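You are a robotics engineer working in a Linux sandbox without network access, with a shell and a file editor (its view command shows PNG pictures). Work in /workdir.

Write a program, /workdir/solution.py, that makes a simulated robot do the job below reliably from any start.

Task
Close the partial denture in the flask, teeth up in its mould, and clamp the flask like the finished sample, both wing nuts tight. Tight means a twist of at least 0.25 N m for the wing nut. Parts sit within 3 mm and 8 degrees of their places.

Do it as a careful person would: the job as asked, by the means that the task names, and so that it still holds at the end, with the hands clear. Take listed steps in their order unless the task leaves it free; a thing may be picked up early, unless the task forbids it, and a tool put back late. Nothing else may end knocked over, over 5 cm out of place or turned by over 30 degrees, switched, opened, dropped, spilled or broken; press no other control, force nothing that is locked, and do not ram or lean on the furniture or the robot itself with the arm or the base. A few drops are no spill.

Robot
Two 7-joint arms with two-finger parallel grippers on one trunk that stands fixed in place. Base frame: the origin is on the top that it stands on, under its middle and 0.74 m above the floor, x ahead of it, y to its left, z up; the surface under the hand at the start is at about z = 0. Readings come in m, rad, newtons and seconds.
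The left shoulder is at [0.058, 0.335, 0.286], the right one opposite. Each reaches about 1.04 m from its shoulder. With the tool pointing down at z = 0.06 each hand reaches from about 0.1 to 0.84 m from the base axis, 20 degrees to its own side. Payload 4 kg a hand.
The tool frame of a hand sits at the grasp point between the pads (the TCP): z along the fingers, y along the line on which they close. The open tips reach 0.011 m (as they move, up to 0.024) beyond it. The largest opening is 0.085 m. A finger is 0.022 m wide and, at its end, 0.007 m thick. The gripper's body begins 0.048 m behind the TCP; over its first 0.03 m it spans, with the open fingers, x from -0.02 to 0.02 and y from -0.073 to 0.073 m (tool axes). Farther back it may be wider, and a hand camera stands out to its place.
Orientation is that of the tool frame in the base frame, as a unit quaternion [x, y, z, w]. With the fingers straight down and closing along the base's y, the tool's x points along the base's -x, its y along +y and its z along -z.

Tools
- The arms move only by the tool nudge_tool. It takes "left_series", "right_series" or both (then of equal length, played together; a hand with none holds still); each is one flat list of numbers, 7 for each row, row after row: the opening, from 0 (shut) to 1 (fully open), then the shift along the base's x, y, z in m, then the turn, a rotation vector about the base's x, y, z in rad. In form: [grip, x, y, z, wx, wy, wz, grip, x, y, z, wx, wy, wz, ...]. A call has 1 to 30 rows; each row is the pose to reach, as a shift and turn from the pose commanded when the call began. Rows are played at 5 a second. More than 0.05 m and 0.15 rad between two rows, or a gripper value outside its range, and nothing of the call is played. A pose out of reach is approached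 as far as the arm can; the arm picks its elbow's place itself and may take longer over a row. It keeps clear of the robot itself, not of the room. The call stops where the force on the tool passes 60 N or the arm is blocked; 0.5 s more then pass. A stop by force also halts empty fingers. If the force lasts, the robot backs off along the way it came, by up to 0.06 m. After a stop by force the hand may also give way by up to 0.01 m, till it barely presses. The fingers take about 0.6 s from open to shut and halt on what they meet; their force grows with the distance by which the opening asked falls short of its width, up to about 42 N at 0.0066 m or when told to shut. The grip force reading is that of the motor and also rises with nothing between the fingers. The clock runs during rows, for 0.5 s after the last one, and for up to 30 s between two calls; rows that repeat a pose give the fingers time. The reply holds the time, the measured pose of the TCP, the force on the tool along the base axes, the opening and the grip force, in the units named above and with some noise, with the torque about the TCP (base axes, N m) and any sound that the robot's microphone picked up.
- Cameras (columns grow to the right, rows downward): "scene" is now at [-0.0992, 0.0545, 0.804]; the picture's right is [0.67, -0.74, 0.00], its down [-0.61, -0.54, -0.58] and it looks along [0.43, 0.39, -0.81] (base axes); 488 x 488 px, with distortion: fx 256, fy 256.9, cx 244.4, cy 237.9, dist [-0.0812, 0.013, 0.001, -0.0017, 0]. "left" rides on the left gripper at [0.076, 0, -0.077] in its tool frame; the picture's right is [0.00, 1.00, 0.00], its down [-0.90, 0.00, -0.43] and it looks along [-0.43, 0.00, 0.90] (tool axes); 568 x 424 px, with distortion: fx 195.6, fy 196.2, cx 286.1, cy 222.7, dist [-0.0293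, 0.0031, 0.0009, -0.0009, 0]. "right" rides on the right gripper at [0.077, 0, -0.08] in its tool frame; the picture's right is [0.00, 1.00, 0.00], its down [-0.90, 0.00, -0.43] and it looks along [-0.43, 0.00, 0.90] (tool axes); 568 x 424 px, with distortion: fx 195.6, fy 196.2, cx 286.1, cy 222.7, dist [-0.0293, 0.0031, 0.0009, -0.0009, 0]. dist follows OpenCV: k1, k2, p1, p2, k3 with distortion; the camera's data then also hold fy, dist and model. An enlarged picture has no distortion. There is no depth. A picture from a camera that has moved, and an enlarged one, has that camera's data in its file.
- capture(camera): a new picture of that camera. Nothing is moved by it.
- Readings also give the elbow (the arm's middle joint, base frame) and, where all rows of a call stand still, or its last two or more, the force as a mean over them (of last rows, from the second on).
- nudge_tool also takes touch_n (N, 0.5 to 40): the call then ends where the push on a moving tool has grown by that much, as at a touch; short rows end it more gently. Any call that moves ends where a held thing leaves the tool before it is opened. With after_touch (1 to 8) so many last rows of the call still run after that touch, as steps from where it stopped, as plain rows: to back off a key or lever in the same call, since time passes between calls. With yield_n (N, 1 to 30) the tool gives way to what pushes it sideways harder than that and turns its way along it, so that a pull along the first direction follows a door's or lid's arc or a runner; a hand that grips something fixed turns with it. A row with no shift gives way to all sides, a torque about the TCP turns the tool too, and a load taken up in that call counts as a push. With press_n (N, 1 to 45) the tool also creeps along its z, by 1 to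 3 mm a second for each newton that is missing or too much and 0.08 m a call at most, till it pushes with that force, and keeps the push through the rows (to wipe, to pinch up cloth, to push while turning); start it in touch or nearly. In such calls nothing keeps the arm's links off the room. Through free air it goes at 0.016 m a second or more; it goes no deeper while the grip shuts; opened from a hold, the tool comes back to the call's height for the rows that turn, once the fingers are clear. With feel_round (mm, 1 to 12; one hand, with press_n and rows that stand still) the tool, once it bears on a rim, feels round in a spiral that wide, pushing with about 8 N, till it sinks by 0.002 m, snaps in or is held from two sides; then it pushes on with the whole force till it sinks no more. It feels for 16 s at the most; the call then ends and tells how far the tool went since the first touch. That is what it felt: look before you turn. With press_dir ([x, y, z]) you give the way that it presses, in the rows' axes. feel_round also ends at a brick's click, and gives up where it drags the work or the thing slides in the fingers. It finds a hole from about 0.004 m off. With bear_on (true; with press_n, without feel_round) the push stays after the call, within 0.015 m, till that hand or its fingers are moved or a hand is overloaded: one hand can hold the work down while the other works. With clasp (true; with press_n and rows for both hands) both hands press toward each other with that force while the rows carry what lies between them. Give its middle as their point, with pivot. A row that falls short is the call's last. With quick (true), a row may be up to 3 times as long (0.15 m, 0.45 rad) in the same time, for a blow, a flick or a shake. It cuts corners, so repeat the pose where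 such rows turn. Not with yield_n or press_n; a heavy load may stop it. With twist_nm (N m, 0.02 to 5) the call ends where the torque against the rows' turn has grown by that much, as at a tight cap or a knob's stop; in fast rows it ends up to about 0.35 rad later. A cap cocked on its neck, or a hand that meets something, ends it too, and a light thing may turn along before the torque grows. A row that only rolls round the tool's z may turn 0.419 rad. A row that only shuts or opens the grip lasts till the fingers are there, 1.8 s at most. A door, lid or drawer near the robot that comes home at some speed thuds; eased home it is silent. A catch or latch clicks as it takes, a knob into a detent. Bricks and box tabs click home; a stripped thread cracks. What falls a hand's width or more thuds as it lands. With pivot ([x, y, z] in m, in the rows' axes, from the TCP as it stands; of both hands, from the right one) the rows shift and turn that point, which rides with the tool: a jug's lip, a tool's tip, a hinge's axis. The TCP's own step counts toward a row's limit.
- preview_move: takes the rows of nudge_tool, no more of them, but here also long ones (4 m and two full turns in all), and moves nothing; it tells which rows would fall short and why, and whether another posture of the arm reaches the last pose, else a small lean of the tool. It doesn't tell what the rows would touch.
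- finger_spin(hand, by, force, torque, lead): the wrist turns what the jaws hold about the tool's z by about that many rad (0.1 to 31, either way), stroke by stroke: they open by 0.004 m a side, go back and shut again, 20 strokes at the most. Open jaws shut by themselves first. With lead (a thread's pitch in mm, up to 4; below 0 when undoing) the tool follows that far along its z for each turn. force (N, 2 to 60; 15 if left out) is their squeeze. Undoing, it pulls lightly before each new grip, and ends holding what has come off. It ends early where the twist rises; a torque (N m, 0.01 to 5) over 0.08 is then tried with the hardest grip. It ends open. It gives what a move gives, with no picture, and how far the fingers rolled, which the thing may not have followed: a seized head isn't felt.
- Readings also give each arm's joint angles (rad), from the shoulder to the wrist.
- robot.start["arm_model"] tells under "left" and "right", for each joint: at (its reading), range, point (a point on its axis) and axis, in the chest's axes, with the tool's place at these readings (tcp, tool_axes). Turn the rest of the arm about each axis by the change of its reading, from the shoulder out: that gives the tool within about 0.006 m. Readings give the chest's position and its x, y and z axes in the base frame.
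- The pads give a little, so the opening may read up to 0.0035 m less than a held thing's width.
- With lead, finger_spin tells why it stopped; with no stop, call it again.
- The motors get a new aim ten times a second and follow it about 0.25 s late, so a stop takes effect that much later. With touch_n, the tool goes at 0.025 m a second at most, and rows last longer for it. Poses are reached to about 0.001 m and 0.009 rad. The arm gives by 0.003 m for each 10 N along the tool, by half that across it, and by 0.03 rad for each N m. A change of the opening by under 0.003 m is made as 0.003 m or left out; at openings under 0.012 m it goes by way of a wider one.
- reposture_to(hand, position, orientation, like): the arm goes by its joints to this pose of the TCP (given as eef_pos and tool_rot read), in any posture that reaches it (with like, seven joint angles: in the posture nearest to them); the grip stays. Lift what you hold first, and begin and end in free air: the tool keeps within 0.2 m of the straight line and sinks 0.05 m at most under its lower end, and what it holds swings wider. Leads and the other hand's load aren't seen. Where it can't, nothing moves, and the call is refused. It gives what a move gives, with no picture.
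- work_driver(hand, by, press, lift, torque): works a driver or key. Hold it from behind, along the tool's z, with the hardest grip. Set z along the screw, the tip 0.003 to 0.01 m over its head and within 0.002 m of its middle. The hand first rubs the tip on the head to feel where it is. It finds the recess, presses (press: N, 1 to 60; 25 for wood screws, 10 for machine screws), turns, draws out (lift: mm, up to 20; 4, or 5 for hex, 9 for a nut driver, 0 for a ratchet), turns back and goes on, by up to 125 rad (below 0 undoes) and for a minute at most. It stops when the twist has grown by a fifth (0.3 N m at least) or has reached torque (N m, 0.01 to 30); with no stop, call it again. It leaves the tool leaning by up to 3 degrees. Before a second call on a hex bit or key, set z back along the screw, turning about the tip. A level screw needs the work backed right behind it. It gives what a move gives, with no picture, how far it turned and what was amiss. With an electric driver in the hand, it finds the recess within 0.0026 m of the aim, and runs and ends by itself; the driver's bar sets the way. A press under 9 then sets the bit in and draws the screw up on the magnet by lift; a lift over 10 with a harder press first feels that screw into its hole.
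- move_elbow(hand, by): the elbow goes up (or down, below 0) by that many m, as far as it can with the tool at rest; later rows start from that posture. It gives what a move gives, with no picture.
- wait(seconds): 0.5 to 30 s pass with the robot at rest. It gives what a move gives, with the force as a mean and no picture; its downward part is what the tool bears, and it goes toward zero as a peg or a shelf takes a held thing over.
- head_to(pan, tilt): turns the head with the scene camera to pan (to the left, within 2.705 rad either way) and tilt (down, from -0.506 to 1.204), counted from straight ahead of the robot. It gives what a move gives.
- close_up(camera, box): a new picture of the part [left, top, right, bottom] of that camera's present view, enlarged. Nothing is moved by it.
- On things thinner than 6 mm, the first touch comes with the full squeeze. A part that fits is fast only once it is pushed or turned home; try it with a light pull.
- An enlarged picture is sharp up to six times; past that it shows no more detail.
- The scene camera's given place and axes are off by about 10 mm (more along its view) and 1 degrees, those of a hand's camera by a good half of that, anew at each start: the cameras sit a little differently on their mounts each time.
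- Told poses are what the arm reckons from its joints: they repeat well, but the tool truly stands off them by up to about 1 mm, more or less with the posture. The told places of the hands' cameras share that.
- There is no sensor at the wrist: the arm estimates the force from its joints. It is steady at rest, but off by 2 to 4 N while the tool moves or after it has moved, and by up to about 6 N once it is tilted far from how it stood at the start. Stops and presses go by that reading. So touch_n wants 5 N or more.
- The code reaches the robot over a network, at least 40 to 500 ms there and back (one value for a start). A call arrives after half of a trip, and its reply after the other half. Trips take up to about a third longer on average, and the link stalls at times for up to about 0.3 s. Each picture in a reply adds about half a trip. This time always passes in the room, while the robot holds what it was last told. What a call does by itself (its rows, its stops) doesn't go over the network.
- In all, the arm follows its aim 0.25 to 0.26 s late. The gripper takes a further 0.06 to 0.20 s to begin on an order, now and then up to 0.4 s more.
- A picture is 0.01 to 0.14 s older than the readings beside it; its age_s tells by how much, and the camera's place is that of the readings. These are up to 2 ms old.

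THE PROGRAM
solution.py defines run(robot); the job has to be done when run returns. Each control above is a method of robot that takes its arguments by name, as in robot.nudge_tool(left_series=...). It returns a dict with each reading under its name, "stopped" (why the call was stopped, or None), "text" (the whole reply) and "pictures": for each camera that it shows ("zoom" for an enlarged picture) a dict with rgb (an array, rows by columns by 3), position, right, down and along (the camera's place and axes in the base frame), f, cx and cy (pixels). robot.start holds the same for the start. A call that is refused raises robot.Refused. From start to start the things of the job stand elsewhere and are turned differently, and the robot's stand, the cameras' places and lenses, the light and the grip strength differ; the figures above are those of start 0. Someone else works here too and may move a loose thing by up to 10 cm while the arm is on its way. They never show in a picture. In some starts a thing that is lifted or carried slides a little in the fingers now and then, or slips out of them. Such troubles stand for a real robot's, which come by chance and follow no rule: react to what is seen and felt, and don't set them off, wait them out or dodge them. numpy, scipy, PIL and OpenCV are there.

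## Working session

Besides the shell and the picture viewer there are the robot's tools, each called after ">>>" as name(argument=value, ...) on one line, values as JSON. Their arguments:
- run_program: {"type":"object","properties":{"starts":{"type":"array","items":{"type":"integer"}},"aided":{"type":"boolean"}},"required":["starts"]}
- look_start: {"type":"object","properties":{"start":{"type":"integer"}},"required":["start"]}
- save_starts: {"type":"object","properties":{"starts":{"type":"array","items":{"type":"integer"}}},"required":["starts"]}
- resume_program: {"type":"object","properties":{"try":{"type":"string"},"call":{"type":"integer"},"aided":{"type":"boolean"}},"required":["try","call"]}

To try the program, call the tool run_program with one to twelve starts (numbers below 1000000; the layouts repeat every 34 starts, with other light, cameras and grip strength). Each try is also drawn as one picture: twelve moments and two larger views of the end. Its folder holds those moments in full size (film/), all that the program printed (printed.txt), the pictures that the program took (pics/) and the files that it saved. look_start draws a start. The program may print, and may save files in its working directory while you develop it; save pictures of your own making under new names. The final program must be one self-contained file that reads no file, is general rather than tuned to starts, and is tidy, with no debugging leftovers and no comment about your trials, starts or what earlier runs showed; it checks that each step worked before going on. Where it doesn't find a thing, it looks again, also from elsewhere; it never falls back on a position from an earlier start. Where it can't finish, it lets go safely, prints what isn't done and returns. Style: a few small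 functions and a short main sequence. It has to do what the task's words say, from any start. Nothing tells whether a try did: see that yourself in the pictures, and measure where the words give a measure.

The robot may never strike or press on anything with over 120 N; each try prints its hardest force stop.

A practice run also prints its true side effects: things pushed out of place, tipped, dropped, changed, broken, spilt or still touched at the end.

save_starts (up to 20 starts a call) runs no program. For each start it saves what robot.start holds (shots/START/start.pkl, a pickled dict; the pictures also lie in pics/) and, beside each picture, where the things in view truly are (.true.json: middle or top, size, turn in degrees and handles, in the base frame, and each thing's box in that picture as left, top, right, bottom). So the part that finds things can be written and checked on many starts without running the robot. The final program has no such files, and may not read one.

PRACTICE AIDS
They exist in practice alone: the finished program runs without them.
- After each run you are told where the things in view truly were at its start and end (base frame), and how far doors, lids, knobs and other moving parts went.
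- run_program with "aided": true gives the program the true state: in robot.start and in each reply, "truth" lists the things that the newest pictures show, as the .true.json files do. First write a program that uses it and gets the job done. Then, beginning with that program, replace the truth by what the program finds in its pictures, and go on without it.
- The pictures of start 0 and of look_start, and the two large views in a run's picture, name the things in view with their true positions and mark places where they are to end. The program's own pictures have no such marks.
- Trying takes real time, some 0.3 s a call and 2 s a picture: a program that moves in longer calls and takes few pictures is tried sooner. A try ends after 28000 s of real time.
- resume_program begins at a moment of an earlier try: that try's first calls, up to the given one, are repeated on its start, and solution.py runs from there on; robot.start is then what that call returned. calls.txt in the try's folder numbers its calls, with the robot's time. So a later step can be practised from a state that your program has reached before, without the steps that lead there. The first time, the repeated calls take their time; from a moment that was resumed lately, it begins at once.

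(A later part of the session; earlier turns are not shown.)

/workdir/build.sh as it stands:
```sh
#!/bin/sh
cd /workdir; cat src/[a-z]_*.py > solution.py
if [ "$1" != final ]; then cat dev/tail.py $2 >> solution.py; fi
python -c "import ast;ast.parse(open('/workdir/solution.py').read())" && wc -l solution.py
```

```bash
cd /workdir && cat dev/tail.py dev/x_drop.py && ls runs | tail -5 && ./build.sh dev dev/x_drop.py
```

```text
# ======== development log
import pickle,time,traceback,gzip,os
np.set_printoptions(precision=1,suppress=True,linewidth=200)
LOG=open('log.txt','w'); ST=dict(t=0,truth=[],n=0,calls=0,prev=0,t0=time.time())
def log(*a): print(f"{ST['t']:6.1f}",*a,file=LOG,flush=True)
def ps(T):
    e=Rot.from_matrix(T[:3,:3]).as_euler('ZYX',degrees=True); return f"[{T[0,3]*1e3:.1f} {T[1,3]*1e3:.1f} {T[2,3]*1e3:.1f} | {e[0]:.1f} {e[1]:.1f} {e[2]:.1f}]"
class Spy:
    def __init__(s,r): s.r=r; s.start=r.start; s.Refused=r.Refused
    def __getattr__(s,n):
        def f(**k):
            try: r=getattr(s.r,n)(**k)
            except s.r.Refused as e: log('REFUSED',n,e); raise
            ST['t']=r.get('t',ST['t']); ST['calls']+=1
            if r.get('truth'): ST['truth']=r['truth']
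            if 'left the tool' in r['text']: log('LOST')
            txt=[x for x in r['text'].split('\n') if x and not x.startswith(('t:','left_','right_','chest','head','left joints','right joints'))]
            if n=='preview_move':
                ST['prev']+=1
                if 'every row is in reach' not in r['text']: log('    preview:',r['text'][:260].replace('\n',' '))
            elif n!='close_up' and txt and 'as much as was asked' not in str(txt): log('    reply',n,str(txt)[:300])
            return r
        return f
NAMES={}
def shape_name(sh):
    for k in (LOWER,DENTURE,RING,LID,BAR,NUT,SAMPLE):
        if k.shape is sh: return k.name
    return 'mould' if sh is LOWER.telltale else 'clamp'
def vs_truth(sh,T):
    n=shape_name(sh); P=apply(T,(sh.points.min(0)+sh.points.max(0))/2); c=[t for t in ST['truth'] if n in t['name']]
    if not c: return ''
    t=min(c,key=lambda t:norm(P-t['centre'])); return f"err {(P-t['centre'])*1e3} yaw {(np.degrees(np.arctan2(T[1,0],T[0,0]))-t['yaw']+90)%360-90:.0f} tilt {t['tilt']}"
_search=search
def search(view,shape,starts,span,leeway,cover=(),axes=np.eye(4),keep=3):
    f=_search(view,shape,starts,span,leeway,cover,axes,keep)
    if keep==3:
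        if not hasattr(view,'n'): ST['n']+=1; view.n=ST['n']; view.im=np.clip(view.image,0,255).astype(np.uint8)[:,:,::-1].copy(); view.k=0
        col=((0,255,0),(0,0,255),(255,255,0))[view.k%3]; view.k+=1
        for q in view.pixels(apply(f.pose,shape.points[visible_edges(view,shape,f.pose,cover,500)])): cv2.circle(view.im,tuple(np.round(q*8).astype(int)),4,col,-1,cv2.LINE_AA,3)
        cv2.imwrite(f'o{view.n:03d}.jpg',view.im); log(f'  o{view.n:03d}',shape_name(shape)[-8:],f'{f.score:.2f}',ps(f.pose),vs_truth(shape,f.pose))
    return f
def wrapfn(name,after=None,before=None):
    g=globals(); f=g[name]
    def w(*a,**k):
        if before: before(*a,**k)
        r=f(*a,**k)
        if after: after(r,*a,**k)
        return r
    g[name]=w
def a_move(m,b,p):
    q=m.arm.polar(p.pose@m.grip.pose); e=m.arm.polar(m.goal@m.grip.pose)
    log('MOVE',p.kind.name,m.arm.name,'seat' if m.result is None else 'relay' if np.allclose(m.goal,m.result) else 'setup',f'w{m.grip.width*1e3:.0f} r{q[0]:.2f} tw{np.degrees(q[3]):.0f} lean{np.degrees(q[4]):.0f} -> r{e[0]:.2f} tw{np.degrees(e[3]):.0f}',ps(m.goal),f"(real {time.time()-ST['t0']:.0f}s, previews {ST['prev']})")
wrapfn('next_move',a_move)
def a_ident(r,views,H,missing,known):
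    log('IDENT',len(views),'views')
    for p in missing: log('   ',p.kind.name,*((ps(p.pose),vs_truth(p.kind.shape,p.pose)) if p.seen else ['MISSING']))
    ST['id']=ST.get('id',0)+1; cv2.imwrite(f"carve{ST['id']}.png",cv2.applyColorMap((np.sqrt(H/.2)*255).astype(np.uint8),cv2.COLORMAP_TURBO)[::-1,::-1])
    pickle.dump([dict(im=cv2.imencode('.jpg',v.rgb,[1,97])[1],arm=v.arm.name,camera=v.camera,tool=v.tool,f=v.f,centre=v.centre,width=v.width) for v in views],open(f"views{ST['id']}.pkl",'wb'))
wrapfn('identify',a_ident)
wrapfn('find_mount',lambda r,a,v:log('MOUNT',a.name,round(r,2),a.mount_error*1e3))
wrapfn('choose_worker',lambda r,b:(log('WORKER',b.worker.name),pickle.dump((b.others,b.table),open('map.pkl','wb'))))
wrapfn('right_way_round',lambda r,v,p,c:p.kind.telltale and log('     lead',p.kind.name[-7:],round(p.lead,2),vs_truth(p.kind.shape,p.pose)))
wrapfn('travel',lambda r,b,a,g:log('  at',a.name,ps(a.pose),np.degrees(a.read('joint angles')).round(),'elbow',round(a.read('elbow')[2],2)))
wrapfn('turn_nut',lambda r,a,n,x,**k:log(f'  turn {np.degrees(x):.0f} slack {np.degrees(n.slack):.0f} T {r} F',a.read('wrist_force'),'w',a.width,'tw',round(np.degrees(a.twist))))
wrapfn('pick',lambda r,b,p,m:log('  picked w',m.arm.grip.width))
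def a_any(r,views,shape,places,known):
    ST['any']=n=ST.get('any',0)+1; ims=[]
    log(f'ANY{n}',shape_name(shape),len(views),len(places),f'{r.score:.2f}',ps(r.pose),vs_truth(shape,r.pose),f"(real {time.time()-ST['t0']:.0f}s)")
    pickle.dump((shape_name(shape),places,[(k.kind.name,k.pose) for k in known],ST['truth'],[dict(im=cv2.imencode('.jpg',v.rgb,[1,97])[1],arm=v.arm.name,camera=v.camera,tool=v.tool,f=v.f,centre=v.centre,width=v.width) for v in views]),open(f'any{n}.pkl','wb'))
    for v in views:
        im=v.rgb[:,:,::-1].copy(); ims.append(im)
        for q in v.pixels(apply(r.pose,shape.points[visible_edges(v,shape,r.pose,[k.mesh for k in known],400)])): cv2.circle(im,tuple(np.round(q*8).astype(int)),4,(0,255,0),-1,cv2.LINE_AA,3)
    cv2.imwrite(f'any{n}.jpg',np.hstack([cv2.resize(i,(568,424)) for i in ims]))
wrapfn('find_anyhow',a_any)
_sink=Arm.sink
def sink(s,d,*a,**k):
    z=s.pose[2,3]; r=_sink(s,d,*a,**k); log(f'  sank {(z-s.pose[2,3])*1e3:.1f} of {d*1e3:.1f}',r,s.read('wrist_force')); return r
Arm.sink=sink
_print=print
def print(*a,**k):
    _print(*a,**k)
    if 'file' not in k: log('PRINT',*a)
def registry(spy):
    reg={'robot':spy}
    for k in (LOWER,DENTURE,RING,LID,BAR,NUT,SAMPLE,stack(0)):
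        reg[k.name]=k
    return reg
CLS={c.__name__:c for c in (Bench,Arm,Part,Grip)}
def freeze(o,ids,memo):
    if id(o) in ids: return ('@reg',ids[id(o)])
    if type(o) in CLS.values():
        if id(o) not in memo:
            memo[id(o)]=None; memo[id(o)]=(type(o).__name__,{k:freeze(v,ids,memo) for k,v in vars(o).items() if k!='readings'})
        return ('@obj',id(o))
    if isinstance(o,list): return [freeze(v,ids,memo) for v in o]
    return o
def save_state(b,*a):
    spy=b.arms[0].robot; memo={}; root=freeze(b,{id(v):k for k,v in registry(spy).items()},memo)
    if not os.path.exists('start.pkl'): pickle.dump(dict(spy.start),open('start.pkl','wb'))
    rd=[{k:v for k,v in x.readings.items() if k not in('pictures','truth')} for x in b.arms]
    with gzip.open(f"state{ST['calls']}.pkl",'wb',1) as f: pickle.dump((root,memo,rd,ST['n']),f)
    log('STATE',ST['calls'])
def load_state(spy,folder,call):
    root,memo,rd,ST['n']=pickle.load(gzip.open(f'{folder}/state{call}.pkl')); reg=registry(spy); objs={k:object.__new__(CLS[v[0]]) for k,v in memo.items()}
    def thaw(o):
        if isinstance(o,tuple) and o and isinstance(o[0],str) and o[0][0]=='@': return reg[o[1]] if o[0]=='@reg' else objs[o[1]]
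        return [thaw(v) for v in o] if isinstance(o,list) else o
    for k,v in memo.items(): vars(objs[k]).update({n:thaw(x) for n,x in v[1].items()})
    b=thaw(root); spy.start=pickle.load(open(f'{folder}/start.pkl','rb')); ST['calls']=call
    for x,r in zip(b.arms,rd): x.readings=r
    return b
for n in ('bring_on','run_down','tighten'): wrapfn(n,before=save_state)
_run=run
def run(robot):
    spy=Spy(robot)
    if robot.start.get('t',1)>0:
        folder,call=open('/workdir/dev/resume.txt').read().split(); b=load_state(spy,'/workdir/runs/'+folder,int(call))
        globals()['Bench']=lambda r:b
    try: _run(spy)
    except Exception: log(traceback.format_exc()); raise
    finally: log('END real',round(time.time()-ST['t0']),'calls',ST['calls'],'previews',ST['prev'])

# ======== fault injection: drop each part once on its way, and skip the turning of the nuts
import random
RND=random.Random(os.getcwd()); DROPPED=set(); _travel=travel
def travel(bench,arm,goal):
    p=arm.load
    if p and p.base and id(p) not in DROPPED and norm((goal@inv(arm.grip.pose))[:2,3]-p.seat[:2,3])<.01:
        DROPPED.add(id(p)); path=route(bench.room([p]),arm,goal,load_points(p,arm.grip))
        if path:
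            d=RND.choice((0,.02,.04,.06,.08,.11)); k=next(i for i,q in enumerate(path) if norm(q[:2,3]-goal[:2,3])<=d+1e-4)
            k=min(max(k,1),len(path)-1); path=path+path[-1:]*2; log('DROP',p.kind.name,d,ps(path[k]@inv(arm.grip.pose)))
            if k>20: arm.follow(path[:k-10]); path=path[k-10:]; k=10
            rows=[[min(1,(arm.grip.width+.012)/WIDEST) if i>=k else 0,*change(arm.pose,q)] for i,q in enumerate(path[:k+3])]
            arm.call('nudge_tool',**{arm.name+'_series':[float(v) for r in rows for v in r]}); arm.jaws(0)
            log('  still held?',arm.width)
    return _travel(bench,arm,goal)
def run_down(bench,nut): nut.slack=0; bench.worker.jaws(.054)
def tighten(bench):
    for n in bench.nuts: n.twists=[1,1]
029_start0
029_start3
030_start20
030_start25
030_start5
1837 solution.py
```

>>> run_program(starts=[0,25,9], aided=true)

```text
start 0: the program ran to its end; ended at 1946 s after 1577 calls; force stops 0; side effects: none; picture: runs/031_start0/film.png
truly, at the start (base frame, m): flask clamp middle [0.429, 0.599, 0.047], turned 1.0 degrees; lower flask half middle [0.467, 0.446, 0.016], turned 173.0 degrees; partial denture middle [0.223, 0.511, 0.008], turned -144.0 degrees; flask ring middle [0.246, 0.714, 0.012], turned -63.0 degrees; flask lid middle [0.338, 0.425, 0.008], turned 58.0 degrees; pressure bar middle [0.211, 0.355, 0.005], turned 92.0 degrees; wing nut middle [0.254, 0.597, 0.009], turned 69.0 degrees; wing nut middle [0.353, 0.73, 0.009], turned 139.0 degrees; folded yellow t-shirt middle [0.352, -0.105, 0.031], turned 91.0 degrees; folded yellow t-shirt middle [0.349, -0.109, 0.01], turned 89.0 degrees; finished sample middle [0.104, 0.52, 0.049], turned 105.0 degrees
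truly, at the end (base frame, m): flask clamp middle [0.43, 0.598, 0.047], turned 2.0 degrees; lower flask half middle [0.429, 0.598, 0.028], turned -178.0 degrees; partial denture middle [0.429, 0.598, 0.038], turned -177.0 degrees; flask ring middle [0.429, 0.597, 0.046], turned 2.0 degrees; flask lid middle [0.429, 0.597, 0.06], turned 2.0 degrees; pressure bar middle [0.211, 0.355, 0.005], turned 92.0 degrees; wing nut middle [0.254, 0.597, 0.009], turned 69.0 degrees; wing nut middle [0.338, 0.717, 0.009], turned 151.0 degrees; finished sample middle [0.104, 0.52, 0.049], turned 105.0 degrees; sample sign middle [-0.011, 0.52, 0.081], turned 90.0 degrees
truly, parts that move: teal box right back ear turns from 90 (shut) to 0 (open) degrees: 0 at the start, 0 to 0 on the way, 0 at the end; teal box right lid wing turns from 90 (shut) to 0 (open) degrees: 0 at the start, 0 to 0 on the way, 0 at the end; teal box right side turns from 90 (shut) to 0 (open) degrees: -0 at the start, -0 to -0 on the way, -0 at the end; teal box back wall turns from 90 (shut) to 0 (open) degrees: -0 at the start, -0 to -0 on the way, -0 at the end; teal box right front ear turns from 90 (shut) to 0 (open) degrees: -0 at the start, -0 to -0 on the way, -0 at the end; teal box lid turns from 90 (shut) to 0 (open) degrees: 0 at the start, 0 to 0 on the way, 0 at the end
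Trouble: the lower flask half slipped out of the fingers
Trouble: the denture slipped out of the fingers
Trouble: the flask ring slipped out of the fingers
Trouble: the flask lid slipped out of the fingers
Trouble: not found: flask lid
Trouble: not found: flask lid
Trouble: not found: flask lid
Trouble: not found: flask lid
Trouble: not found: flask lid
Trouble: not found: flask lid
Trouble: not found: flask lid
Stopped, as not found: flask lid. Not done: the flask lid is not in its place; the pressure bar is not in its place; the wing nut is not in its place; the wing nut is not in its place

start 25: the program ran to its end; ended at 1339 s after 631 calls; force stops 0; side effects: none; picture: runs/031_start25/film.png
truly, at the start (base frame, m): flask clamp middle [0.285, 0.562, 0.047], turned -7.0 degrees; lower flask half middle [0.233, 0.329, 0.016], turned -1.0 degrees; partial denture middle [0.162, 0.561, 0.008], turned -46.0 degrees; flask ring middle [0.084, 0.665, 0.012], turned 155.0 degrees; flask lid middle [0.235, 0.434, 0.008], turned 10.0 degrees; pressure bar middle [0.146, 0.357, 0.005], turned 86.0 degrees; wing nut middle [0.36, 0.683, 0.009], turned 126.0 degrees; wing nut middle [0.112, 0.554, 0.009], turned 100.0 degrees; finished sample middle [-0.046, 0.57, 0.049], turned 105.0 degrees; sample sign middle [-0.161, 0.57, 0.081], turned 90.0 degrees; folded yellow t-shirt middle [0.202, -0.055, 0.031], turned 91.0 degrees; folded yellow t-shirt middle [0.199, -0.059, 0.01], turned 89.0 degrees; gauze box middle [-0.196, 0.79, 0.03], turned 81.0 degrees
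truly, at the end (base frame, m): flask clamp middle [0.285, 0.562, 0.047], turned -7.0 degrees; lower flask half middle [0.286, 0.562, 0.028], turned -7.0 degrees; partial denture middle [0.286, 0.562, 0.038], turned -7.0 degrees; flask ring middle [0.286, 0.562, 0.046], turned -6.0 degrees; flask lid middle [0.286, 0.562, 0.06], turned -6.0 degrees; pressure bar middle [0.285, 0.562, 0.072], turned 173.0 degrees; wing nut middle [0.36, 0.683, 0.009], turned 126.0 degrees; wing nut middle [0.065, 0.538, 0.009], turned 67.0 degrees; finished sample middle [-0.046, 0.57, 0.049], turned 105.0 degrees
Trouble: the lower flask half slipped out of the fingers
Trouble: the lower flask half slipped out of the fingers
Trouble: the denture slipped out of the fingers
Trouble: the denture is not where it was
Trouble: the flask ring slipped out of the fingers
Trouble: the flask lid slipped out of the fingers
Trouble: the pressure bar slipped out of the fingers
Trouble: the left hand was held up on its way
Trouble: the left hand was held up on its way
Trouble: the left hand was held up on its way
Trouble: the left hand was held up on its way
Trouble: the fingers did not close on the wing nut
Trouble: the fingers did not close on the wing nut
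Trouble: the fingers did not close on the wing nut
Trouble: the fingers did not close on the wing nut
Stopped, as the fingers did not close on the wing nut. Not done: the wing nut is not in its place; the wing nut is not in its place

start 9: the program ran to its end; ended at 1040 s after 689 calls; force stops 0; side effects: none; picture: runs/031_start9/film.png
truly, at the start (base frame, m): flask clamp middle [0.423, -0.396, 0.047], turned 1.0 degrees; lower flask half middle [0.223, -0.029, 0.016], turned 103.0 degrees; partial denture middle [0.4, -0.629, 0.008], turned -155.0 degrees; flask ring middle [0.253, -0.435, 0.012], turned 36.0 degrees; flask lid middle [0.34, -0.261, 0.008], turned 130.0 degrees; pressure bar middle [0.141, -0.141, 0.005], turned -65.0 degrees; wing nut middle [0.309, -0.514, 0.009], turned -78.0 degrees; wing nut middle [0.178, -0.31, 0.009], turned 111.0 degrees; sample sign middle [0.517, -0.077, 0.081], turned -45.0 degrees; finished sample middle [0.436, -0.158, 0.049], turned -30.0 degrees; gauze box middle [0.697, -0.208, 0.03], turned -54.0 degrees; pumice tub middle [0.315, 0.16, 0.05], turned -25.0 degrees
truly, at the end (base frame, m): flask clamp middle [0.423, -0.396, 0.047], turned 0.0 degrees; lower flask half middle [0.423, -0.397, 0.028], turned 1.0 degrees; flask ring middle [0.423, -0.397, 0.046], turned 1.0 degrees; flask lid middle [0.423, -0.398, 0.06], turned -179.0 degrees; pressure bar middle [0.141, -0.141, 0.005], turned -65.0 degrees; wing nut middle [0.256, -0.57, 0.009], turned -51.0 degrees; wing nut middle [0.178, -0.31, 0.009], turned 111.0 degrees; mask box middle [0.262, 0.488, 0.04], turned 139.0 degrees
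truly, parts that move: teal box front wall turns from 90 (shut) to 0 (open) degrees: -0 at the start, -0 to -0 on the way, -0 at the end
Trouble: the lower flask half slipped out of the fingers
Trouble: the lower flask half lies the other way round
Trouble: the lower flask half lies the other way round
Trouble: the lower flask half lies the other way round
Trouble: the denture slipped out of the fingers
Trouble: the flask ring slipped out of the fingers
Trouble: the flask lid slipped out of the fingers
Trouble: the left hand was held up on its way
Trouble: the left hand was held up on its way
Trouble: the left hand was held up on its way
Trouble: the left hand was held up on its way
Trouble: the left hand was held up on its way
Trouble: the left hand was held up on its way
Trouble: the left hand was held up on its way
Trouble: the left hand was held up on its way
Stopped, as the left hand was held up on its way. Not done: the pressure bar is not in its place; the wing nut is not in its place; the wing nut is not in its place
```

```bash
cd /workdir && grep -v -E "STATE|  at |preview:" runs/031_start0/log.txt | cut -c1-220 | head -120
```

```text
  16.7     reply move_elbow ['right hand out of reach, approached as far as the arm can: row 1']
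  25.8 MOUNT left 0.84 [  3.    5.2 -17.1  12.1  -1.5  -9.3]
  64.0 MOUNT right 0.83 [-2.3 -0.1 -0.  15.3  4.7 -3.6]
  68.7 IDENT 48 views
  68.7     clamp [425.5 598.7 0.0 | -178.5 0.0 0.0] err [-3.5 -0.3 -0.1] yaw 181 tilt 0
  68.7     lower flask half [463.2 447.5 0.0 | 173.0 0.0 0.0] err [-3.8  1.5 -0. ] yaw -0 tilt 0
  68.7     denture [219.4 509.3 0.0 | -146.1 0.0 0.0] err [-3.6 -1.7 -0.3] yaw -2 tilt 0
  68.7     flask ring [242.5 713.2 0.0 | 117.3 0.0 0.0] err [-3.5 -0.8  0. ] yaw 180 tilt 0
  68.7     flask lid [334.7 426.4 0.0 | 57.9 0.0 0.0] err [-3.3  1.4 -0.5] yaw -0 tilt 0
  68.7     pressure bar [207.8 356.1 0.0 | 92.2 0.0 0.0] err [-3.2  1.1  0.1] yaw 0 tilt 0
  68.7     wing nut [340.9 721.7 8.5 | 138.0 0.0 90.0] err [-5.1 -0.5 -0.5] yaw -1 tilt 90
  68.7     wing nut [240.6 600.6 8.5 | 68.3 0.0 90.0] err [-3.7 -0.3 -0.5] yaw -1 tilt 90
  68.7     finished sample [101.8 519.4 0.0 | -76.5 0.0 0.0] err [-2.2 -0.6  0.1] yaw 178 tilt 0
  68.7 WORKER left
  98.0 MOVE lower flask half left seat w56 r0.42 tw-23 lean-0 -> r0.45 tw-35 [425.5 598.7 12.0 | -178.5 0.0 0.0] (real 130s, previews 14)
 105.2   o001 ask half 0.72 [465.6 447.6 -0.1 | 172.8 0.0 -0.0] err [-1.4  1.6 -0.1] yaw -0 tilt 0
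 105.2      lead sk half 0.36 err [-1.4  1.6 -0.1] yaw -0 tilt 0
 113.5   picked w 0.0561
 113.5 DROP lower flask half 0.11 [456.4 508.5 31.0 | 176.3 0.0 -0.0]
 117.3 PRINT Trouble: the lower flask half slipped out of the fingers
 139.0 ANY1 lower flask half 4 1512 0.19 [459.2 489.0 -1.8 | 175.6 -0.2 0.1] err [-1.8  1.1 -1.8] yaw 1 tilt 0 (real 216s)
 139.0 MOVE lower flask half left seat w56 r0.43 tw-26 lean-0 -> r0.45 tw-35 [425.5 598.7 12.0 | -178.5 0.0 0.0] (real 235s, previews 22)
 176.8   o002 ask half 0.71 [459.5 489.9 -0.0 | 174.7 0.0 -0.0] err [-1.5  1.9 -0. ] yaw -0 tilt 0
 176.8      lead sk half 0.36 err [-1.5  1.9 -0. ] yaw -0 tilt 0
 185.4   picked w 0.0561
 188.2   o003 ask half 0.69 [424.9 599.8 112.1 | -178.7 -0.3 0.2] err [-2.   1.8 -0.9] yaw 0 tilt 0
 188.2   o003 ask half 0.68 [424.8 599.7 112.0 | -178.7 -0.5 0.3] err [-2.1  1.8 -1. ] yaw 0 tilt 0
 188.2   o003 clamp 0.66 [427.4 600.9 -0.1 | -178.4 -0.1 -0.2] err [-1.5  1.8 -0.1] yaw 181 tilt 0
 196.3   o004 ask half 0.67 [428.0 600.6 20.6 | -178.3 0.5 0.2] err [-2.2  1.7 -0.4] yaw -0 tilt 1
 196.3   o004 ask half 0.65 [427.7 600.6 20.4 | -178.3 0.3 0.2] err [-2.3  1.7 -0.6] yaw -0 tilt 1
 196.3   o004 clamp 0.47 [426.8 600.6 -0.5 | -178.5 0.1 -0.1] err [-2.2  1.4 -0.6] yaw 181 tilt 0
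 200.6   sank 7.7 of 10.5 True [-0.9, 1.5, -1.4]
 203.2   o005 clamp 0.63 [427.1 600.4 -0.4 | -178.6 0.1 -0.1] err [-2.   1.3 -0.4] yaw 180 tilt 0
 203.2   o005 ask half 0.79 [427.4 600.0 11.6 | -178.3 -0.0 -0.2] err [-1.6  1.9 -0.4] yaw -0 tilt 0
 203.2      lead sk half 0.7 err [-1.6  1.9 -0.4] yaw -0 tilt 0
 206.0 MOVE denture left relay w10 r0.34 tw-10 lean-20 -> r0.39 tw31 [295.8 515.5 0.0 | -100.0 0.0 0.0] (real 282s, previews 26)
 210.2   o006 denture 0.64 [220.0 511.8 0.0 | -144.1 -0.0 -0.0] err [-3.   0.8 -0.3] yaw -0 tilt 0
 210.2      lead denture 0.35 err [-3.   0.8 -0.3] yaw -0 tilt 0
 218.5   picked w 0.0112
 223.1   sank 11.8 of 13.5 False [-1.8, -0.2, 7.0]
 226.0 MOVE denture left seat w10 r0.30 tw43 lean-0 -> r0.45 tw-35 [427.4 600.0 30.3 | -178.3 0.0 0.0] (real 303s, previews 30)
 228.9   o007 denture 0.69 [294.0 516.5 0.1 | -100.4 -0.0 -0.0] err [-3.   0.5 -0.2] yaw -0 tilt 0
 228.9      lead denture 0.74 err [-3.   0.5 -0.2] yaw -0 tilt 0
 237.1   picked w 0.0092
 237.1 DROP denture 0 [427.4 600.0 112.0 | -178.3 0.0 0.0]
 242.8 PRINT Trouble: the denture slipped out of the fingers
 264.8 ANY2 denture 4 1083 0.12 [429.4 478.3 0.8 | 105.8 2.5 -2.8] err [-3.1  0.5  0.5] yaw -0 tilt 0 (real 376s)
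 264.8 MOVE denture left seat w10 r0.40 tw83 lean-0 -> r0.45 tw145 [427.4 600.0 30.3 | -178.3 0.0 0.0] (real 395s, previews 38)
 299.0   o008 denture 0.70 [429.6 478.0 0.0 | 106.1 -0.0 0.0] err [-2.4 -0.  -0.3] yaw 0 tilt 0
 299.0      lead denture 0.39 err [-2.4 -0.  -0.3] yaw 0 tilt 0
 304.9   picked w 0.0096
 309.1   o009 denture 0.45 [427.2 599.5 112.2 | -178.3 -0.1 -0.3] err [-0.8 -0.6 -0.1] yaw -0 tilt 0
 309.1   o009 denture 0.47 [427.6 599.5 110.9 | -178.4 -1.4 -0.3] err [-0.2 -0.6 -1.4] yaw -0 tilt 0
 309.1   o009 ask half 0.66 [427.2 597.8 12.1 | -178.3 -0.0 0.0] err [-1.8 -0.2  0.1] yaw -0 tilt 0
 316.5   o010 denture 0.44 [427.6 597.4 39.5 | -178.7 -0.2 -0.0] err [-1.3 -0.6  0.2] yaw -1 tilt 2
 316.5   o010 denture 0.45 [427.2 597.2 39.3 | -178.3 -2.2 0.1] err [-1.5 -0.7  0. ] yaw -0 tilt 2
 316.5   o010 ask half 0.72 [427.7 597.8 12.2 | -178.3 -0.0 0.0] err [-1.3 -0.2  0.2] yaw -0 tilt 0
 319.6   sank 8.7 of 11.8 True [-0.5, -1.0, 1.3]
 322.1   o011 ask half 0.75 [427.5 597.9 12.1 | -178.2 -0.1 0.0] err [-1.5 -0.1  0.1] yaw -0 tilt 0
 322.1   o011 denture 0.69 [426.7 598.0 30.5 | -177.1 -1.8 -0.1] err [-2.1 -0.   0.2] yaw -0 tilt 0
 322.1      lead denture 0.75 err [-2.1 -0.   0.2] yaw -0 tilt 0
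 324.9 MOVE flask ring left seat w56 r0.42 tw53 lean-0 -> r0.45 tw-34 [427.5 597.9 34.0 | 1.8 0.0 0.0] (real 433s, previews 42)
 328.8   o012 ask ring 0.58 [243.4 713.1 -0.5 | 117.4 -0.1 0.0] err [-2.5 -0.9 -0.5] yaw 180 tilt 0
 337.3   picked w 0.0561
 337.3 DROP flask ring 0.06 [385.6 637.0 108.8 | 30.7 -0.0 0.3]
 343.1 PRINT Trouble: the flask ring slipped out of the fingers
 365.0 ANY3 flask ring 4 1061 -0.03 [503.3 601.0 6.7 | -91.5 -7.5 96.9] err [ 146.4 -206.9   -6.7] yaw 144 tilt 0 (real 506s)
 402.1 IDENT 12 views
 402.1     flask ring [340.4 807.9 0.0 | -54.6 0.0 0.0] err [-4.6 -0.1  0. ] yaw 180 tilt 0
 422.0 ANY4 flask ring 4 1141 0.21 [343.1 808.5 21.9 | 124.9 -0.9 -179.8] err [-2.1  0.7 -2.1] yaw -0 tilt 0 (real 600s)
 422.0 MOVE flask ring left relay w56 r0.56 tw65 lean-0 -> r0.44 tw57 [256.9 723.5 24.0 | 120.0 0.0 -180.0] (real 631s, previews 61)
 465.8   o013 ask ring 0.60 [342.1 807.8 23.6 | 125.4 -0.1 -179.9] err [-2.9 -0.2 -0.4] yaw 0 tilt 0
 471.8   picked w 0.0561
 475.9   sank 11.8 of 13.5 False [-1.3, -0.7, -0.2]
 499.4 ANY5 flask ring 4 756 0.21 [256.2 724.1 -1.5 | -59.9 -0.1 0.3] err [-2.8  1.1 -1.5] yaw 180 tilt 0 (real 711s)
 499.4 MOVE flask ring left seat w56 r0.44 tw57 lean-0 -> r0.45 tw-34 [427.5 597.9 34.0 | -178.2 0.0 0.0] (real 728s, previews 69)
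 533.1   o014 ask ring 0.59 [256.1 722.7 -0.1 | -59.7 0.1 -0.0] err [-2.9 -0.3 -0.1] yaw 180 tilt 0
 541.5   picked w 0.0561
 547.4   o015 ask ring 0.33 [427.8 599.4 112.0 | -177.6 1.1 0.0] err [-0.4  1.4  3. ] yaw 180 tilt 0
 547.4   o015 ask ring 0.53 [427.3 599.1 110.2 | -178.2 1.5 -0.3] err [-1.   1.1  1.2] yaw 180 tilt 0
 547.4   o015 ask half 0.76 [427.5 600.0 12.0 | -178.0 0.0 -0.0] err [-1.5  2.  -0. ] yaw 0 tilt 0
 554.3   o016 ask ring 0.49 [427.1 600.7 47.4 | -178.3 -0.3 -0.1] err [-0.8  1.7  1.4] yaw 180 tilt 1
 554.3   o016 ask ring 0.52 [425.8 600.8 45.7 | -177.7 -3.2 0.1] err [-1.5  1.9 -0.4] yaw 180 tilt 1
 554.3   o016 ask half 0.69 [427.4 599.9 11.9 | -178.1 0.0 -0.0] err [-1.6  1.9 -0.1] yaw -0 tilt 0
 559.0   sank 12.5 of 17.0 True [-1.8, 0.0, -2.3]
 561.4   o017 ask half 0.60 [427.2 600.1 11.8 | -178.1 -0.0 -0.0] err [-1.8  2.1 -0.2] yaw -0 tilt 0
 561.4   o017 ask ring 0.66 [427.2 600.3 33.9 | -177.8 0.1 -0.2] err [-1.8  2.3 -0.1] yaw 180 tilt 0
 564.2 MOVE flask lid left seat w56 r0.29 tw39 lean-0 -> r0.46 tw-34 [427.2 600.3 52.0 | 2.2 0.0 0.0] (real 772s, previews 73)
 567.9   o018 lask lid 0.69 [335.6 426.5 -0.1 | 57.7 -0.1 0.0] err [-2.4  1.5 -0.6] yaw -0 tilt 0
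 576.2   picked w 0.0561
 576.2 DROP flask lid 0 [427.2 600.3 112.0 | 2.2 0.0 0.0]
 581.4 PRINT Trouble: the flask lid slipped out of the fingers
 603.0 ANY6 flask lid 4 994 0.04 [425.9 598.3 51.3 | 1.8 0.6 6.0] err [-3.   0.5 -1.2] yaw -0 tilt 0 (real 837s)
 638.8 IDENT 12 views
 638.8     flask lid MISSING
 677.5 IDENT 36 views
 677.5     flask lid MISSING
 759.2 IDENT 108 views
 759.2     flask lid MISSING
 759.2 PRINT Trouble: not found: flask lid
 788.8 ANY7 flask lid 4 995 0.03 [425.9 598.4 51.1 | 2.1 -0.5 6.0] err [-3.1  0.6 -1.4] yaw 0 tilt 0 (real 1069s)
 830.3 IDENT 12 views
 830.3     flask lid MISSING
 869.1 IDENT 36 views
 869.1     flask lid MISSING
 951.1 IDENT 108 views
 951.1     flask lid MISSING
 951.1 PRINT Trouble: not found: flask lid
 980.6 ANY8 flask lid 4 997 0.03 [426.3 598.2 51.4 | 1.8 0.6 5.7] err [-2.6  0.5 -1.2] yaw -0 tilt 0 (real 1311s)
1022.0 IDENT 12 views
1022.0     flask lid MISSING
1061.0 IDENT 36 views
1061.0     flask lid MISSING
1144.4 IDENT 108 views
1144.4     flask lid MISSING
1144.4 PRINT Trouble: not found: flask lid
1173.2 ANY9 flask lid 4 1001 0.03 [425.8 597.9 51.1 | -178.6 -0.9 -5.4] err [-3.1  0.2 -1.5] yaw 179 tilt 0 (real 1564s)
1214.0 IDENT 12 views
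1214.0     flask lid MISSING
1252.6 IDENT 36 views
```

```bash
cd /workdir && grep -v -E "STATE|  at |preview:|lead" runs/031_start25/log.txt | cut -c1-200 | tail -n +14 | grep -v -E "^ *[0-9.]+   o0[0-9]+ (ask half|clamp)" | head -120
```

```text
 100.9 WORKER left
 132.5 MOVE lower flask half left relay w56 r0.28 tw-0 lean-20 -> r0.37 tw-43 [345.1 423.4 0.0 | -40.0 0.0 0.0] (real 149s, previews 13)
 152.4   picked w 0.0562
 155.4 LOST
 155.4     reply nudge_tool ['stopped in row 7 (left hand): the held thing left the tool; the commanded pose is now the measured one']
 155.4 PRINT Trouble: the lower flask half slipped out of the fingers
 165.8     reply move_elbow ['left hand out of reach, approached as far as the arm can: row 1']
 185.0 ANY1 lower flask half 4 1146 0.44 [263.2 356.6 0.3 | -8.8 -0.3 -0.3] err [ 0.2 -0.3  0.3] yaw 0 tilt 0 (real 235s)
 219.5 MOVE lower flask half right relay w78 r0.63 tw9 lean15 -> r0.58 tw-38 [349.4 250.9 0.0 | -60.0 0.0 0.0] (real 260s, previews 22)
 245.6   picked w 0.078
 251.5   sank 12.0 of 13.5 False [0.0, 0.1, -0.2]
 270.9 MOVE lower flask half left seat w56 r0.30 tw-45 lean-0 -> r0.32 tw-54 [285.1 560.0 12.0 | -8.4 0.0 0.0] (real 308s, previews 27)
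 292.9   picked w 0.0562
 292.9 DROP lower flask half 0.11 [327.8 496.8 108.7 | -19.9 -0.0 -0.3]
 297.0     reply nudge_tool ['heard: thud']
 299.0 PRINT Trouble: the lower flask half slipped out of the fingers
 326.0 ANY2 lower flask half 4 1432 0.43 [315.4 484.7 0.7 | 5.0 0.0 -0.2] err [-0.6 -0.2  0.7] yaw -0 tilt 0 (real 402s)
 326.0 MOVE lower flask half left relay w78 r0.30 tw62 lean-0 -> r0.31 tw11 [345.1 423.4 0.0 | -60.0 0.0 0.0] (real 425s, previews 35)
 371.0   picked w 0.078
 377.9   sank 11.5 of 13.5 True [-0.6, 0.0, -3.7]
 384.3 MOVE lower flask half left seat w56 r0.30 tw-78 lean-0 -> r0.32 tw-54 [285.1 560.0 12.0 | -8.4 0.0 0.0] (real 457s, previews 39)
 393.9     reply move_elbow ['left hand out of reach, approached as far as the arm can: row 1']
 404.9   picked w 0.0562
 425.4   sank 7.6 of 10.6 True [-0.3, -0.5, -3.7]
 432.9 MOVE denture left seat w10 r0.25 tw69 lean-0 -> r0.33 tw128 [284.1 561.3 30.3 | -6.6 0.0 0.0] (real 518s, previews 43)
 441.5   o009 denture 0.77 [162.4 560.5 0.0 | -46.4 -0.0 0.0] err [ 0.4 -0.5 -0.3] yaw -0 tilt 0
 452.6   picked w 0.0097
 452.6 DROP denture 0.04 [262.2 565.0 108.3 | -13.2 -0.0 -0.1]
 458.1 PRINT Trouble: the denture slipped out of the fingers
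 484.4 ANY3 denture 4 1264 0.19 [294.8 476.7 7.4 | 67.3 -3.3 89.2] err [-0.1 -0.2  1.5] yaw -2 tilt 90 (real 609s)
 484.4 MOVE denture left setup w36 r0.36 tw-39 lean-20 -> r0.58 tw118 [337.2 758.1 2.3 | -120.0 0.0 20.0] (real 631s, previews 51)
 520.6   o010 denture 0.03 [286.0 461.8 7.4 | 81.9 -0.0 90.0] err [-62.4  67.7   1.4] yaw 13 tilt 90
 520.6 PRINT Trouble: the denture is not where it was
 548.1 ANY4 denture 4 1383 0.20 [348.7 395.2 5.8 | 69.3 -4.9 84.8] err [-0.2 -0.6  0.5] yaw 0 tilt 90 (real 710s)
 548.1 MOVE denture left setup w36 r0.36 tw-22 lean-15 -> r0.58 tw118 [337.2 758.1 2.3 | -120.0 0.0 20.0] (real 731s, previews 58)
 588.5   o011 denture 0.59 [349.5 394.7 5.7 | 68.6 -4.9 84.9] err [ 0.6 -1.2  0.4] yaw -0 tilt 90
 599.3   picked w 0.0359
 610.5   sank 10.4 of 13.5 True [-0.1, -0.9, -1.9]
 616.9 MOVE denture left seat w10 r0.50 tw3 lean-0 -> r0.33 tw128 [284.1 561.3 30.3 | -6.6 0.0 0.0] (real 771s, previews 62)
 623.5   o012 denture 0.77 [337.5 756.2 0.1 | -121.1 -0.0 -0.0] err [-0.5 -1.8 -0.2] yaw -0 tilt 0
 631.9   picked w 0.0094
 638.9   o013 denture 0.64 [282.9 560.9 111.8 | -6.8 0.5 -0.0] err [ 0.9 -1.1  0.5] yaw 0 tilt 0
 638.9   o013 denture 0.70 [283.6 560.9 110.9 | -6.6 1.4 0.0] err [ 1.8 -1.1 -0.4] yaw 0 tilt 0
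 646.8   o014 denture 0.71 [285.2 561.1 39.5 | -7.1 0.2 -0.3] err [ 0.2 -0.8  0.2] yaw -0 tilt 0
 646.8   o014 denture 0.71 [285.4 561.2 38.7 | -6.7 1.1 -0.3] err [ 0.6 -0.8 -0.6] yaw 0 tilt 0
 652.9   sank 8.8 of 11.6 True [0.6, -0.6, 0.6]
 656.4   o015 denture 0.74 [285.6 561.4 30.3 | -5.8 -0.5 0.3] err [ 0.5 -0.6  0. ] yaw 0 tilt 0
 660.7 MOVE flask ring left seat w56 r0.34 tw69 lean-0 -> r0.32 tw-52 [285.4 561.4 34.0 | -6.6 0.0 0.0] (real 824s, previews 66)
 666.3   o016 ask ring 0.71 [84.8 663.6 0.1 | 154.6 0.0 -0.0] err [ 0.8 -1.4  0.1] yaw -0 tilt 0
 677.3   picked w 0.0562
 677.3 DROP flask ring 0 [285.4 561.4 112.0 | -6.6 0.0 0.0]
 687.8 PRINT Trouble: the flask ring slipped out of the fingers
 715.3 ANY5 flask ring 4 1190 0.13 [285.3 561.1 34.4 | 173.0 0.3 -0.6] err [ 0.2 -0.   0.4] yaw 180 tilt 0 (real 908s)
 715.3 MOVE flask ring left relay w56 r0.32 tw-53 lean0 -> r0.40 tw0 [262.6 680.7 0.0 | -120.0 0.0 0.0] (real 930s, previews 74)
 755.8   o017 ask ring 0.81 [284.6 560.8 33.8 | 173.2 0.1 0.1] err [-0.4 -0.2 -0.2] yaw 180 tilt 0
 759.9 MOVE flask lid left relay w56 r0.31 tw-14 lean-20 -> r0.40 tw16 [345.1 423.4 0.0 | 40.0 0.0 0.0] (real 943s, previews 77)
 765.2   o018 lask lid 0.87 [233.8 433.7 0.1 | 10.0 -0.0 -0.0] err [-1.2 -0.3 -0.4] yaw 0 tilt 0
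 776.4   picked w 0.0562
 782.0   sank 12.2 of 13.5 False [-1.6, -2.4, -0.6]
 785.3 MOVE flask lid left seat w56 r0.30 tw22 lean-0 -> r0.32 tw-53 [284.6 560.8 52.0 | -6.8 0.0 0.0] (real 968s, previews 81)
 789.7   o019 lask lid 0.79 [344.4 423.0 -0.1 | 40.0 -0.1 -0.0] err [-0.6 -1.  -0.6] yaw 0 tilt 0
 801.2   picked w 0.0562
 801.2 DROP flask lid 0.06 [309.3 524.3 108.6 | 6.6 -0.0 0.1]
 807.4 PRINT Trouble: the flask lid slipped out of the fingers
 834.7 ANY6 flask lid 4 1183 0.45 [282.9 425.4 15.0 | 108.0 0.4 -178.9] err [-0.2  0.3 -0.5] yaw 180 tilt 180 (real 1043s)
 875.1 MOVE flask lid right setup w56 r0.61 tw-133 lean-40 -> r0.54 tw86 [349.4 250.9 32.4 | 120.0 65.0 0.0] (real 1075s, previews 95)
 889.4   o020 lask lid 0.72 [282.9 425.0 15.2 | 108.2 0.1 180.0] err [-0.1  0.  -0.3] yaw 180 tilt 180
 900.5   picked w 0.0562
 917.5   sank 13.7 of 13.5 False [4.1, 1.5, -1.9]
 940.7     reply move_elbow ['right hand out of reach, approached as far as the arm can: row 1']
 962.5 ANY7 flask lid 4 946 0.30 [349.1 248.9 0.5 | -59.0 0.1 -0.1] err [ 0.1 -1.1  0. ] yaw 0 tilt 0 (real 1180s)
 962.5 MOVE flask lid left seat w56 r0.30 tw-43 lean-0 -> r0.32 tw-53 [284.6 560.8 52.0 | -6.8 0.0 0.0] (real 1198s, previews 104)
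 993.7   o021 lask lid 0.75 [348.2 249.4 -0.1 | -59.0 -0.1 -0.0] err [-0.8 -0.6 -0.6] yaw 0 tilt 0
1001.7   picked w 0.0562
1006.5   o022 lask lid 0.41 [285.9 559.4 111.5 | -7.1 -0.6 -0.6] err [ 0.8 -1.5  4. ] yaw -0 tilt 1
1006.5   o022 lask lid 0.67 [284.5 560.7 108.4 | -6.9 -0.1 -0.2] err [-0.6 -0.2  0.9] yaw 0 tilt 1
1006.5   o022 ask ring 0.75 [284.5 561.1 34.0 | 173.5 -0.1 0.0] err [-0.5 -0.9  0. ] yaw 180 tilt 0
1014.9   o023 lask lid 0.73 [283.9 560.4 62.0 | -6.5 0.4 -0.4] err [-0.1 -0.5  0.5] yaw -1 tilt 1
1014.9   o023 lask lid 0.78 [283.7 560.5 61.7 | -6.5 0.6 -0.4] err [-0.2 -0.5  0.2] yaw -1 tilt 1
1014.9   o023 ask ring 0.82 [284.6 561.0 34.0 | 173.5 -0.0 0.0] err [-0.4 -1.   0. ] yaw 180 tilt 0
1021.1   sank 9.1 of 13.0 True [-1.2, -0.9, -3.4]
1024.2   o024 ask ring 0.85 [284.4 561.2 33.9 | 173.6 -0.1 0.0] err [-0.6 -0.8 -0.1] yaw 180 tilt 0
1024.2   o024 lask lid 0.87 [284.3 561.6 52.1 | -6.1 -0.1 -0.0] err [-0.8 -0.4 -0.4] yaw -0 tilt 0
1028.4 MOVE pressure bar left relay w22 r0.29 tw18 lean-40 -> r0.51 tw-25 [86.2 628.9 0.0 | -140.0 0.0 0.0] (real 1250s, previews 108)
1035.6   o025 sure bar 0.56 [145.1 355.0 -0.4 | -93.8 -0.3 -0.0] err [-0.9 -2.  -0.2] yaw 180 tilt 0
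1043.6   picked w 0.0218
1054.4   sank 12.6 of 13.5 False [-0.8, -1.6, -1.2]
1057.7 MOVE pressure bar left seat w22 r0.30 tw-45 lean-0 -> r0.32 tw-52 [284.8 561.1 67.0 | 173.5 0.0 0.0] (real 1286s, previews 112)
1062.8   o026 sure bar 0.63 [87.4 628.7 -0.6 | -139.7 -0.0 -0.0] err [-0.6 -1.3 -0.5] yaw 180 tilt 0
1072.1   picked w 0.0218
1072.1 DROP pressure bar 0.04 [259.3 579.1 108.3 | -179.8 -0.0 0.1]
1077.7 PRINT Trouble: the pressure bar slipped out of the fingers
1105.4 ANY8 pressure bar 4 1268 0.43 [239.1 635.4 0.3 | 178.2 0.4 4.7] err [ 0.  -1.2  0.4] yaw 180 tilt 180 (real 1360s)
1105.4 MOVE pressure bar left relay w22 r0.31 tw93 lean-20 -> r0.44 tw19 [154.6 614.7 0.0 | 100.0 0.0 0.0] (real 1381s, previews 120)
1141.3   o027 sure bar 0.57 [240.0 636.3 -0.5 | 178.1 0.3 0.0] err [ 1.  -0.7 -0.3] yaw 180 tilt 180
1152.6   picked w 0.0218
1159.6   sank 12.5 of 13.5 False [-0.6, -0.1, 0.3]
1166.5 MOVE pressure bar left seat w22 r0.30 tw28 lean-0 -> r0.32 tw-52 [284.8 561.1 67.0 | -6.5 0.0 0.0] (real 1417s, previews 124)
1170.9   o028 sure bar 0.63 [154.8 613.7 -0.5 | 99.9 0.0 -0.0] err [-0.2 -1.3 -0.4] yaw 180 tilt 180
1181.7   picked w 0.0218
1188.5   o029 sure bar 0.68 [284.2 559.2 111.7 | -6.2 0.2 -0.6] err [-0.8 -0.7 -0.2] yaw 180 tilt 180
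1188.5   o029 sure bar 0.66 [284.0 559.5 110.5 | -6.1 1.3 -0.6] err [-0.8 -0.5 -1.4] yaw 180 tilt 180
1194.2   o030 sure bar 0.67 [284.1 561.1 101.0 | -6.6 0.1 0.2] err [-0.9 -0.9 -0.9] yaw 180 tilt 180
1194.2   o030 sure bar 0.66 [282.7 561.5 97.4 | -6.6 2.6 0.2] err [-2.1 -0.5 -4.5] yaw 180 tilt 180
1198.9   sank 34.5 of 37.0 False [-0.5, 1.0, 1.7]
1202.8   o031 sure bar 0.77 [283.9 560.9 64.6 | -6.7 1.5 0.2] err [-1.  -1.1 -2.2] yaw 180 tilt 180
1207.3 MOVE wing nut left setup w40 r0.34 tw141 lean30 -> r0.38 tw52 [359.0 355.0 2.7 | -0.0 0.0 20.0] (real 1473s, previews 128)
1218.4   o032 wing nut 0.61 [102.7 551.7 8.5 | 100.0 -0.0 90.0] err [ 1.  -0.5 -0.5] yaw -0 tilt 90
1223.5 PRINT Trouble: the left hand was held up on its way
1226.7 MOVE wing nut left setup w40 r0.34 tw141 lean30 -> r0.38 tw52 [359.0 355.0 2.7 | -0.0 0.0 20.0] (real 1498s, previews 131)
1231.4   o033 wing nut 0.67 [102.4 551.9 8.6 | 100.0 -0.0 90.0] err [ 0.7 -0.3 -0.4] yaw 0 tilt 90
1236.3 PRINT Trouble: the left hand was held up on its way
1239.5 MOVE wing nut left setup w40 r0.34 tw141 lean30 -> r0.38 tw52 [359.0 355.0 2.7 | -0.0 0.0 20.0] (real 1515s, previews 134)
1243.9   o034 wing nut 0.62 [102.3 552.1 8.6 | 100.0 -0.0 90.0] err [ 0.6 -0.1 -0.4] yaw -0 tilt 90
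1248.7 PRINT Trouble: the left hand was held up on its way
1251.9 MOVE wing nut left setup w40 r0.34 tw141 lean30 -> r0.38 tw52 [359.0 355.0 2.7 | -0.0 0.0 20.0] (real 1530s, previews 137)
1256.5   o035 wing nut 0.63 [102.3 551.9 8.6 | 100.0 -0.0 90.0] err [ 0.6 -0.3 -0.4] yaw -0 tilt 90
1261.3 PRINT Trouble: the left hand was held up on its way
1264.6 MOVE wing nut left setup w40 r0.34 tw141 lean30 -> r0.38 tw52 [359.0 355.0 2.7 | -0.0 0.0 20.0] (real 1547s, previews 140)
1269.3   o036 wing nut 0.62 [102.4 551.7 8.6 | 100.0 -0.0 90.0] err [ 0.7 -0.4 -0.4] yaw -0 tilt 90
```

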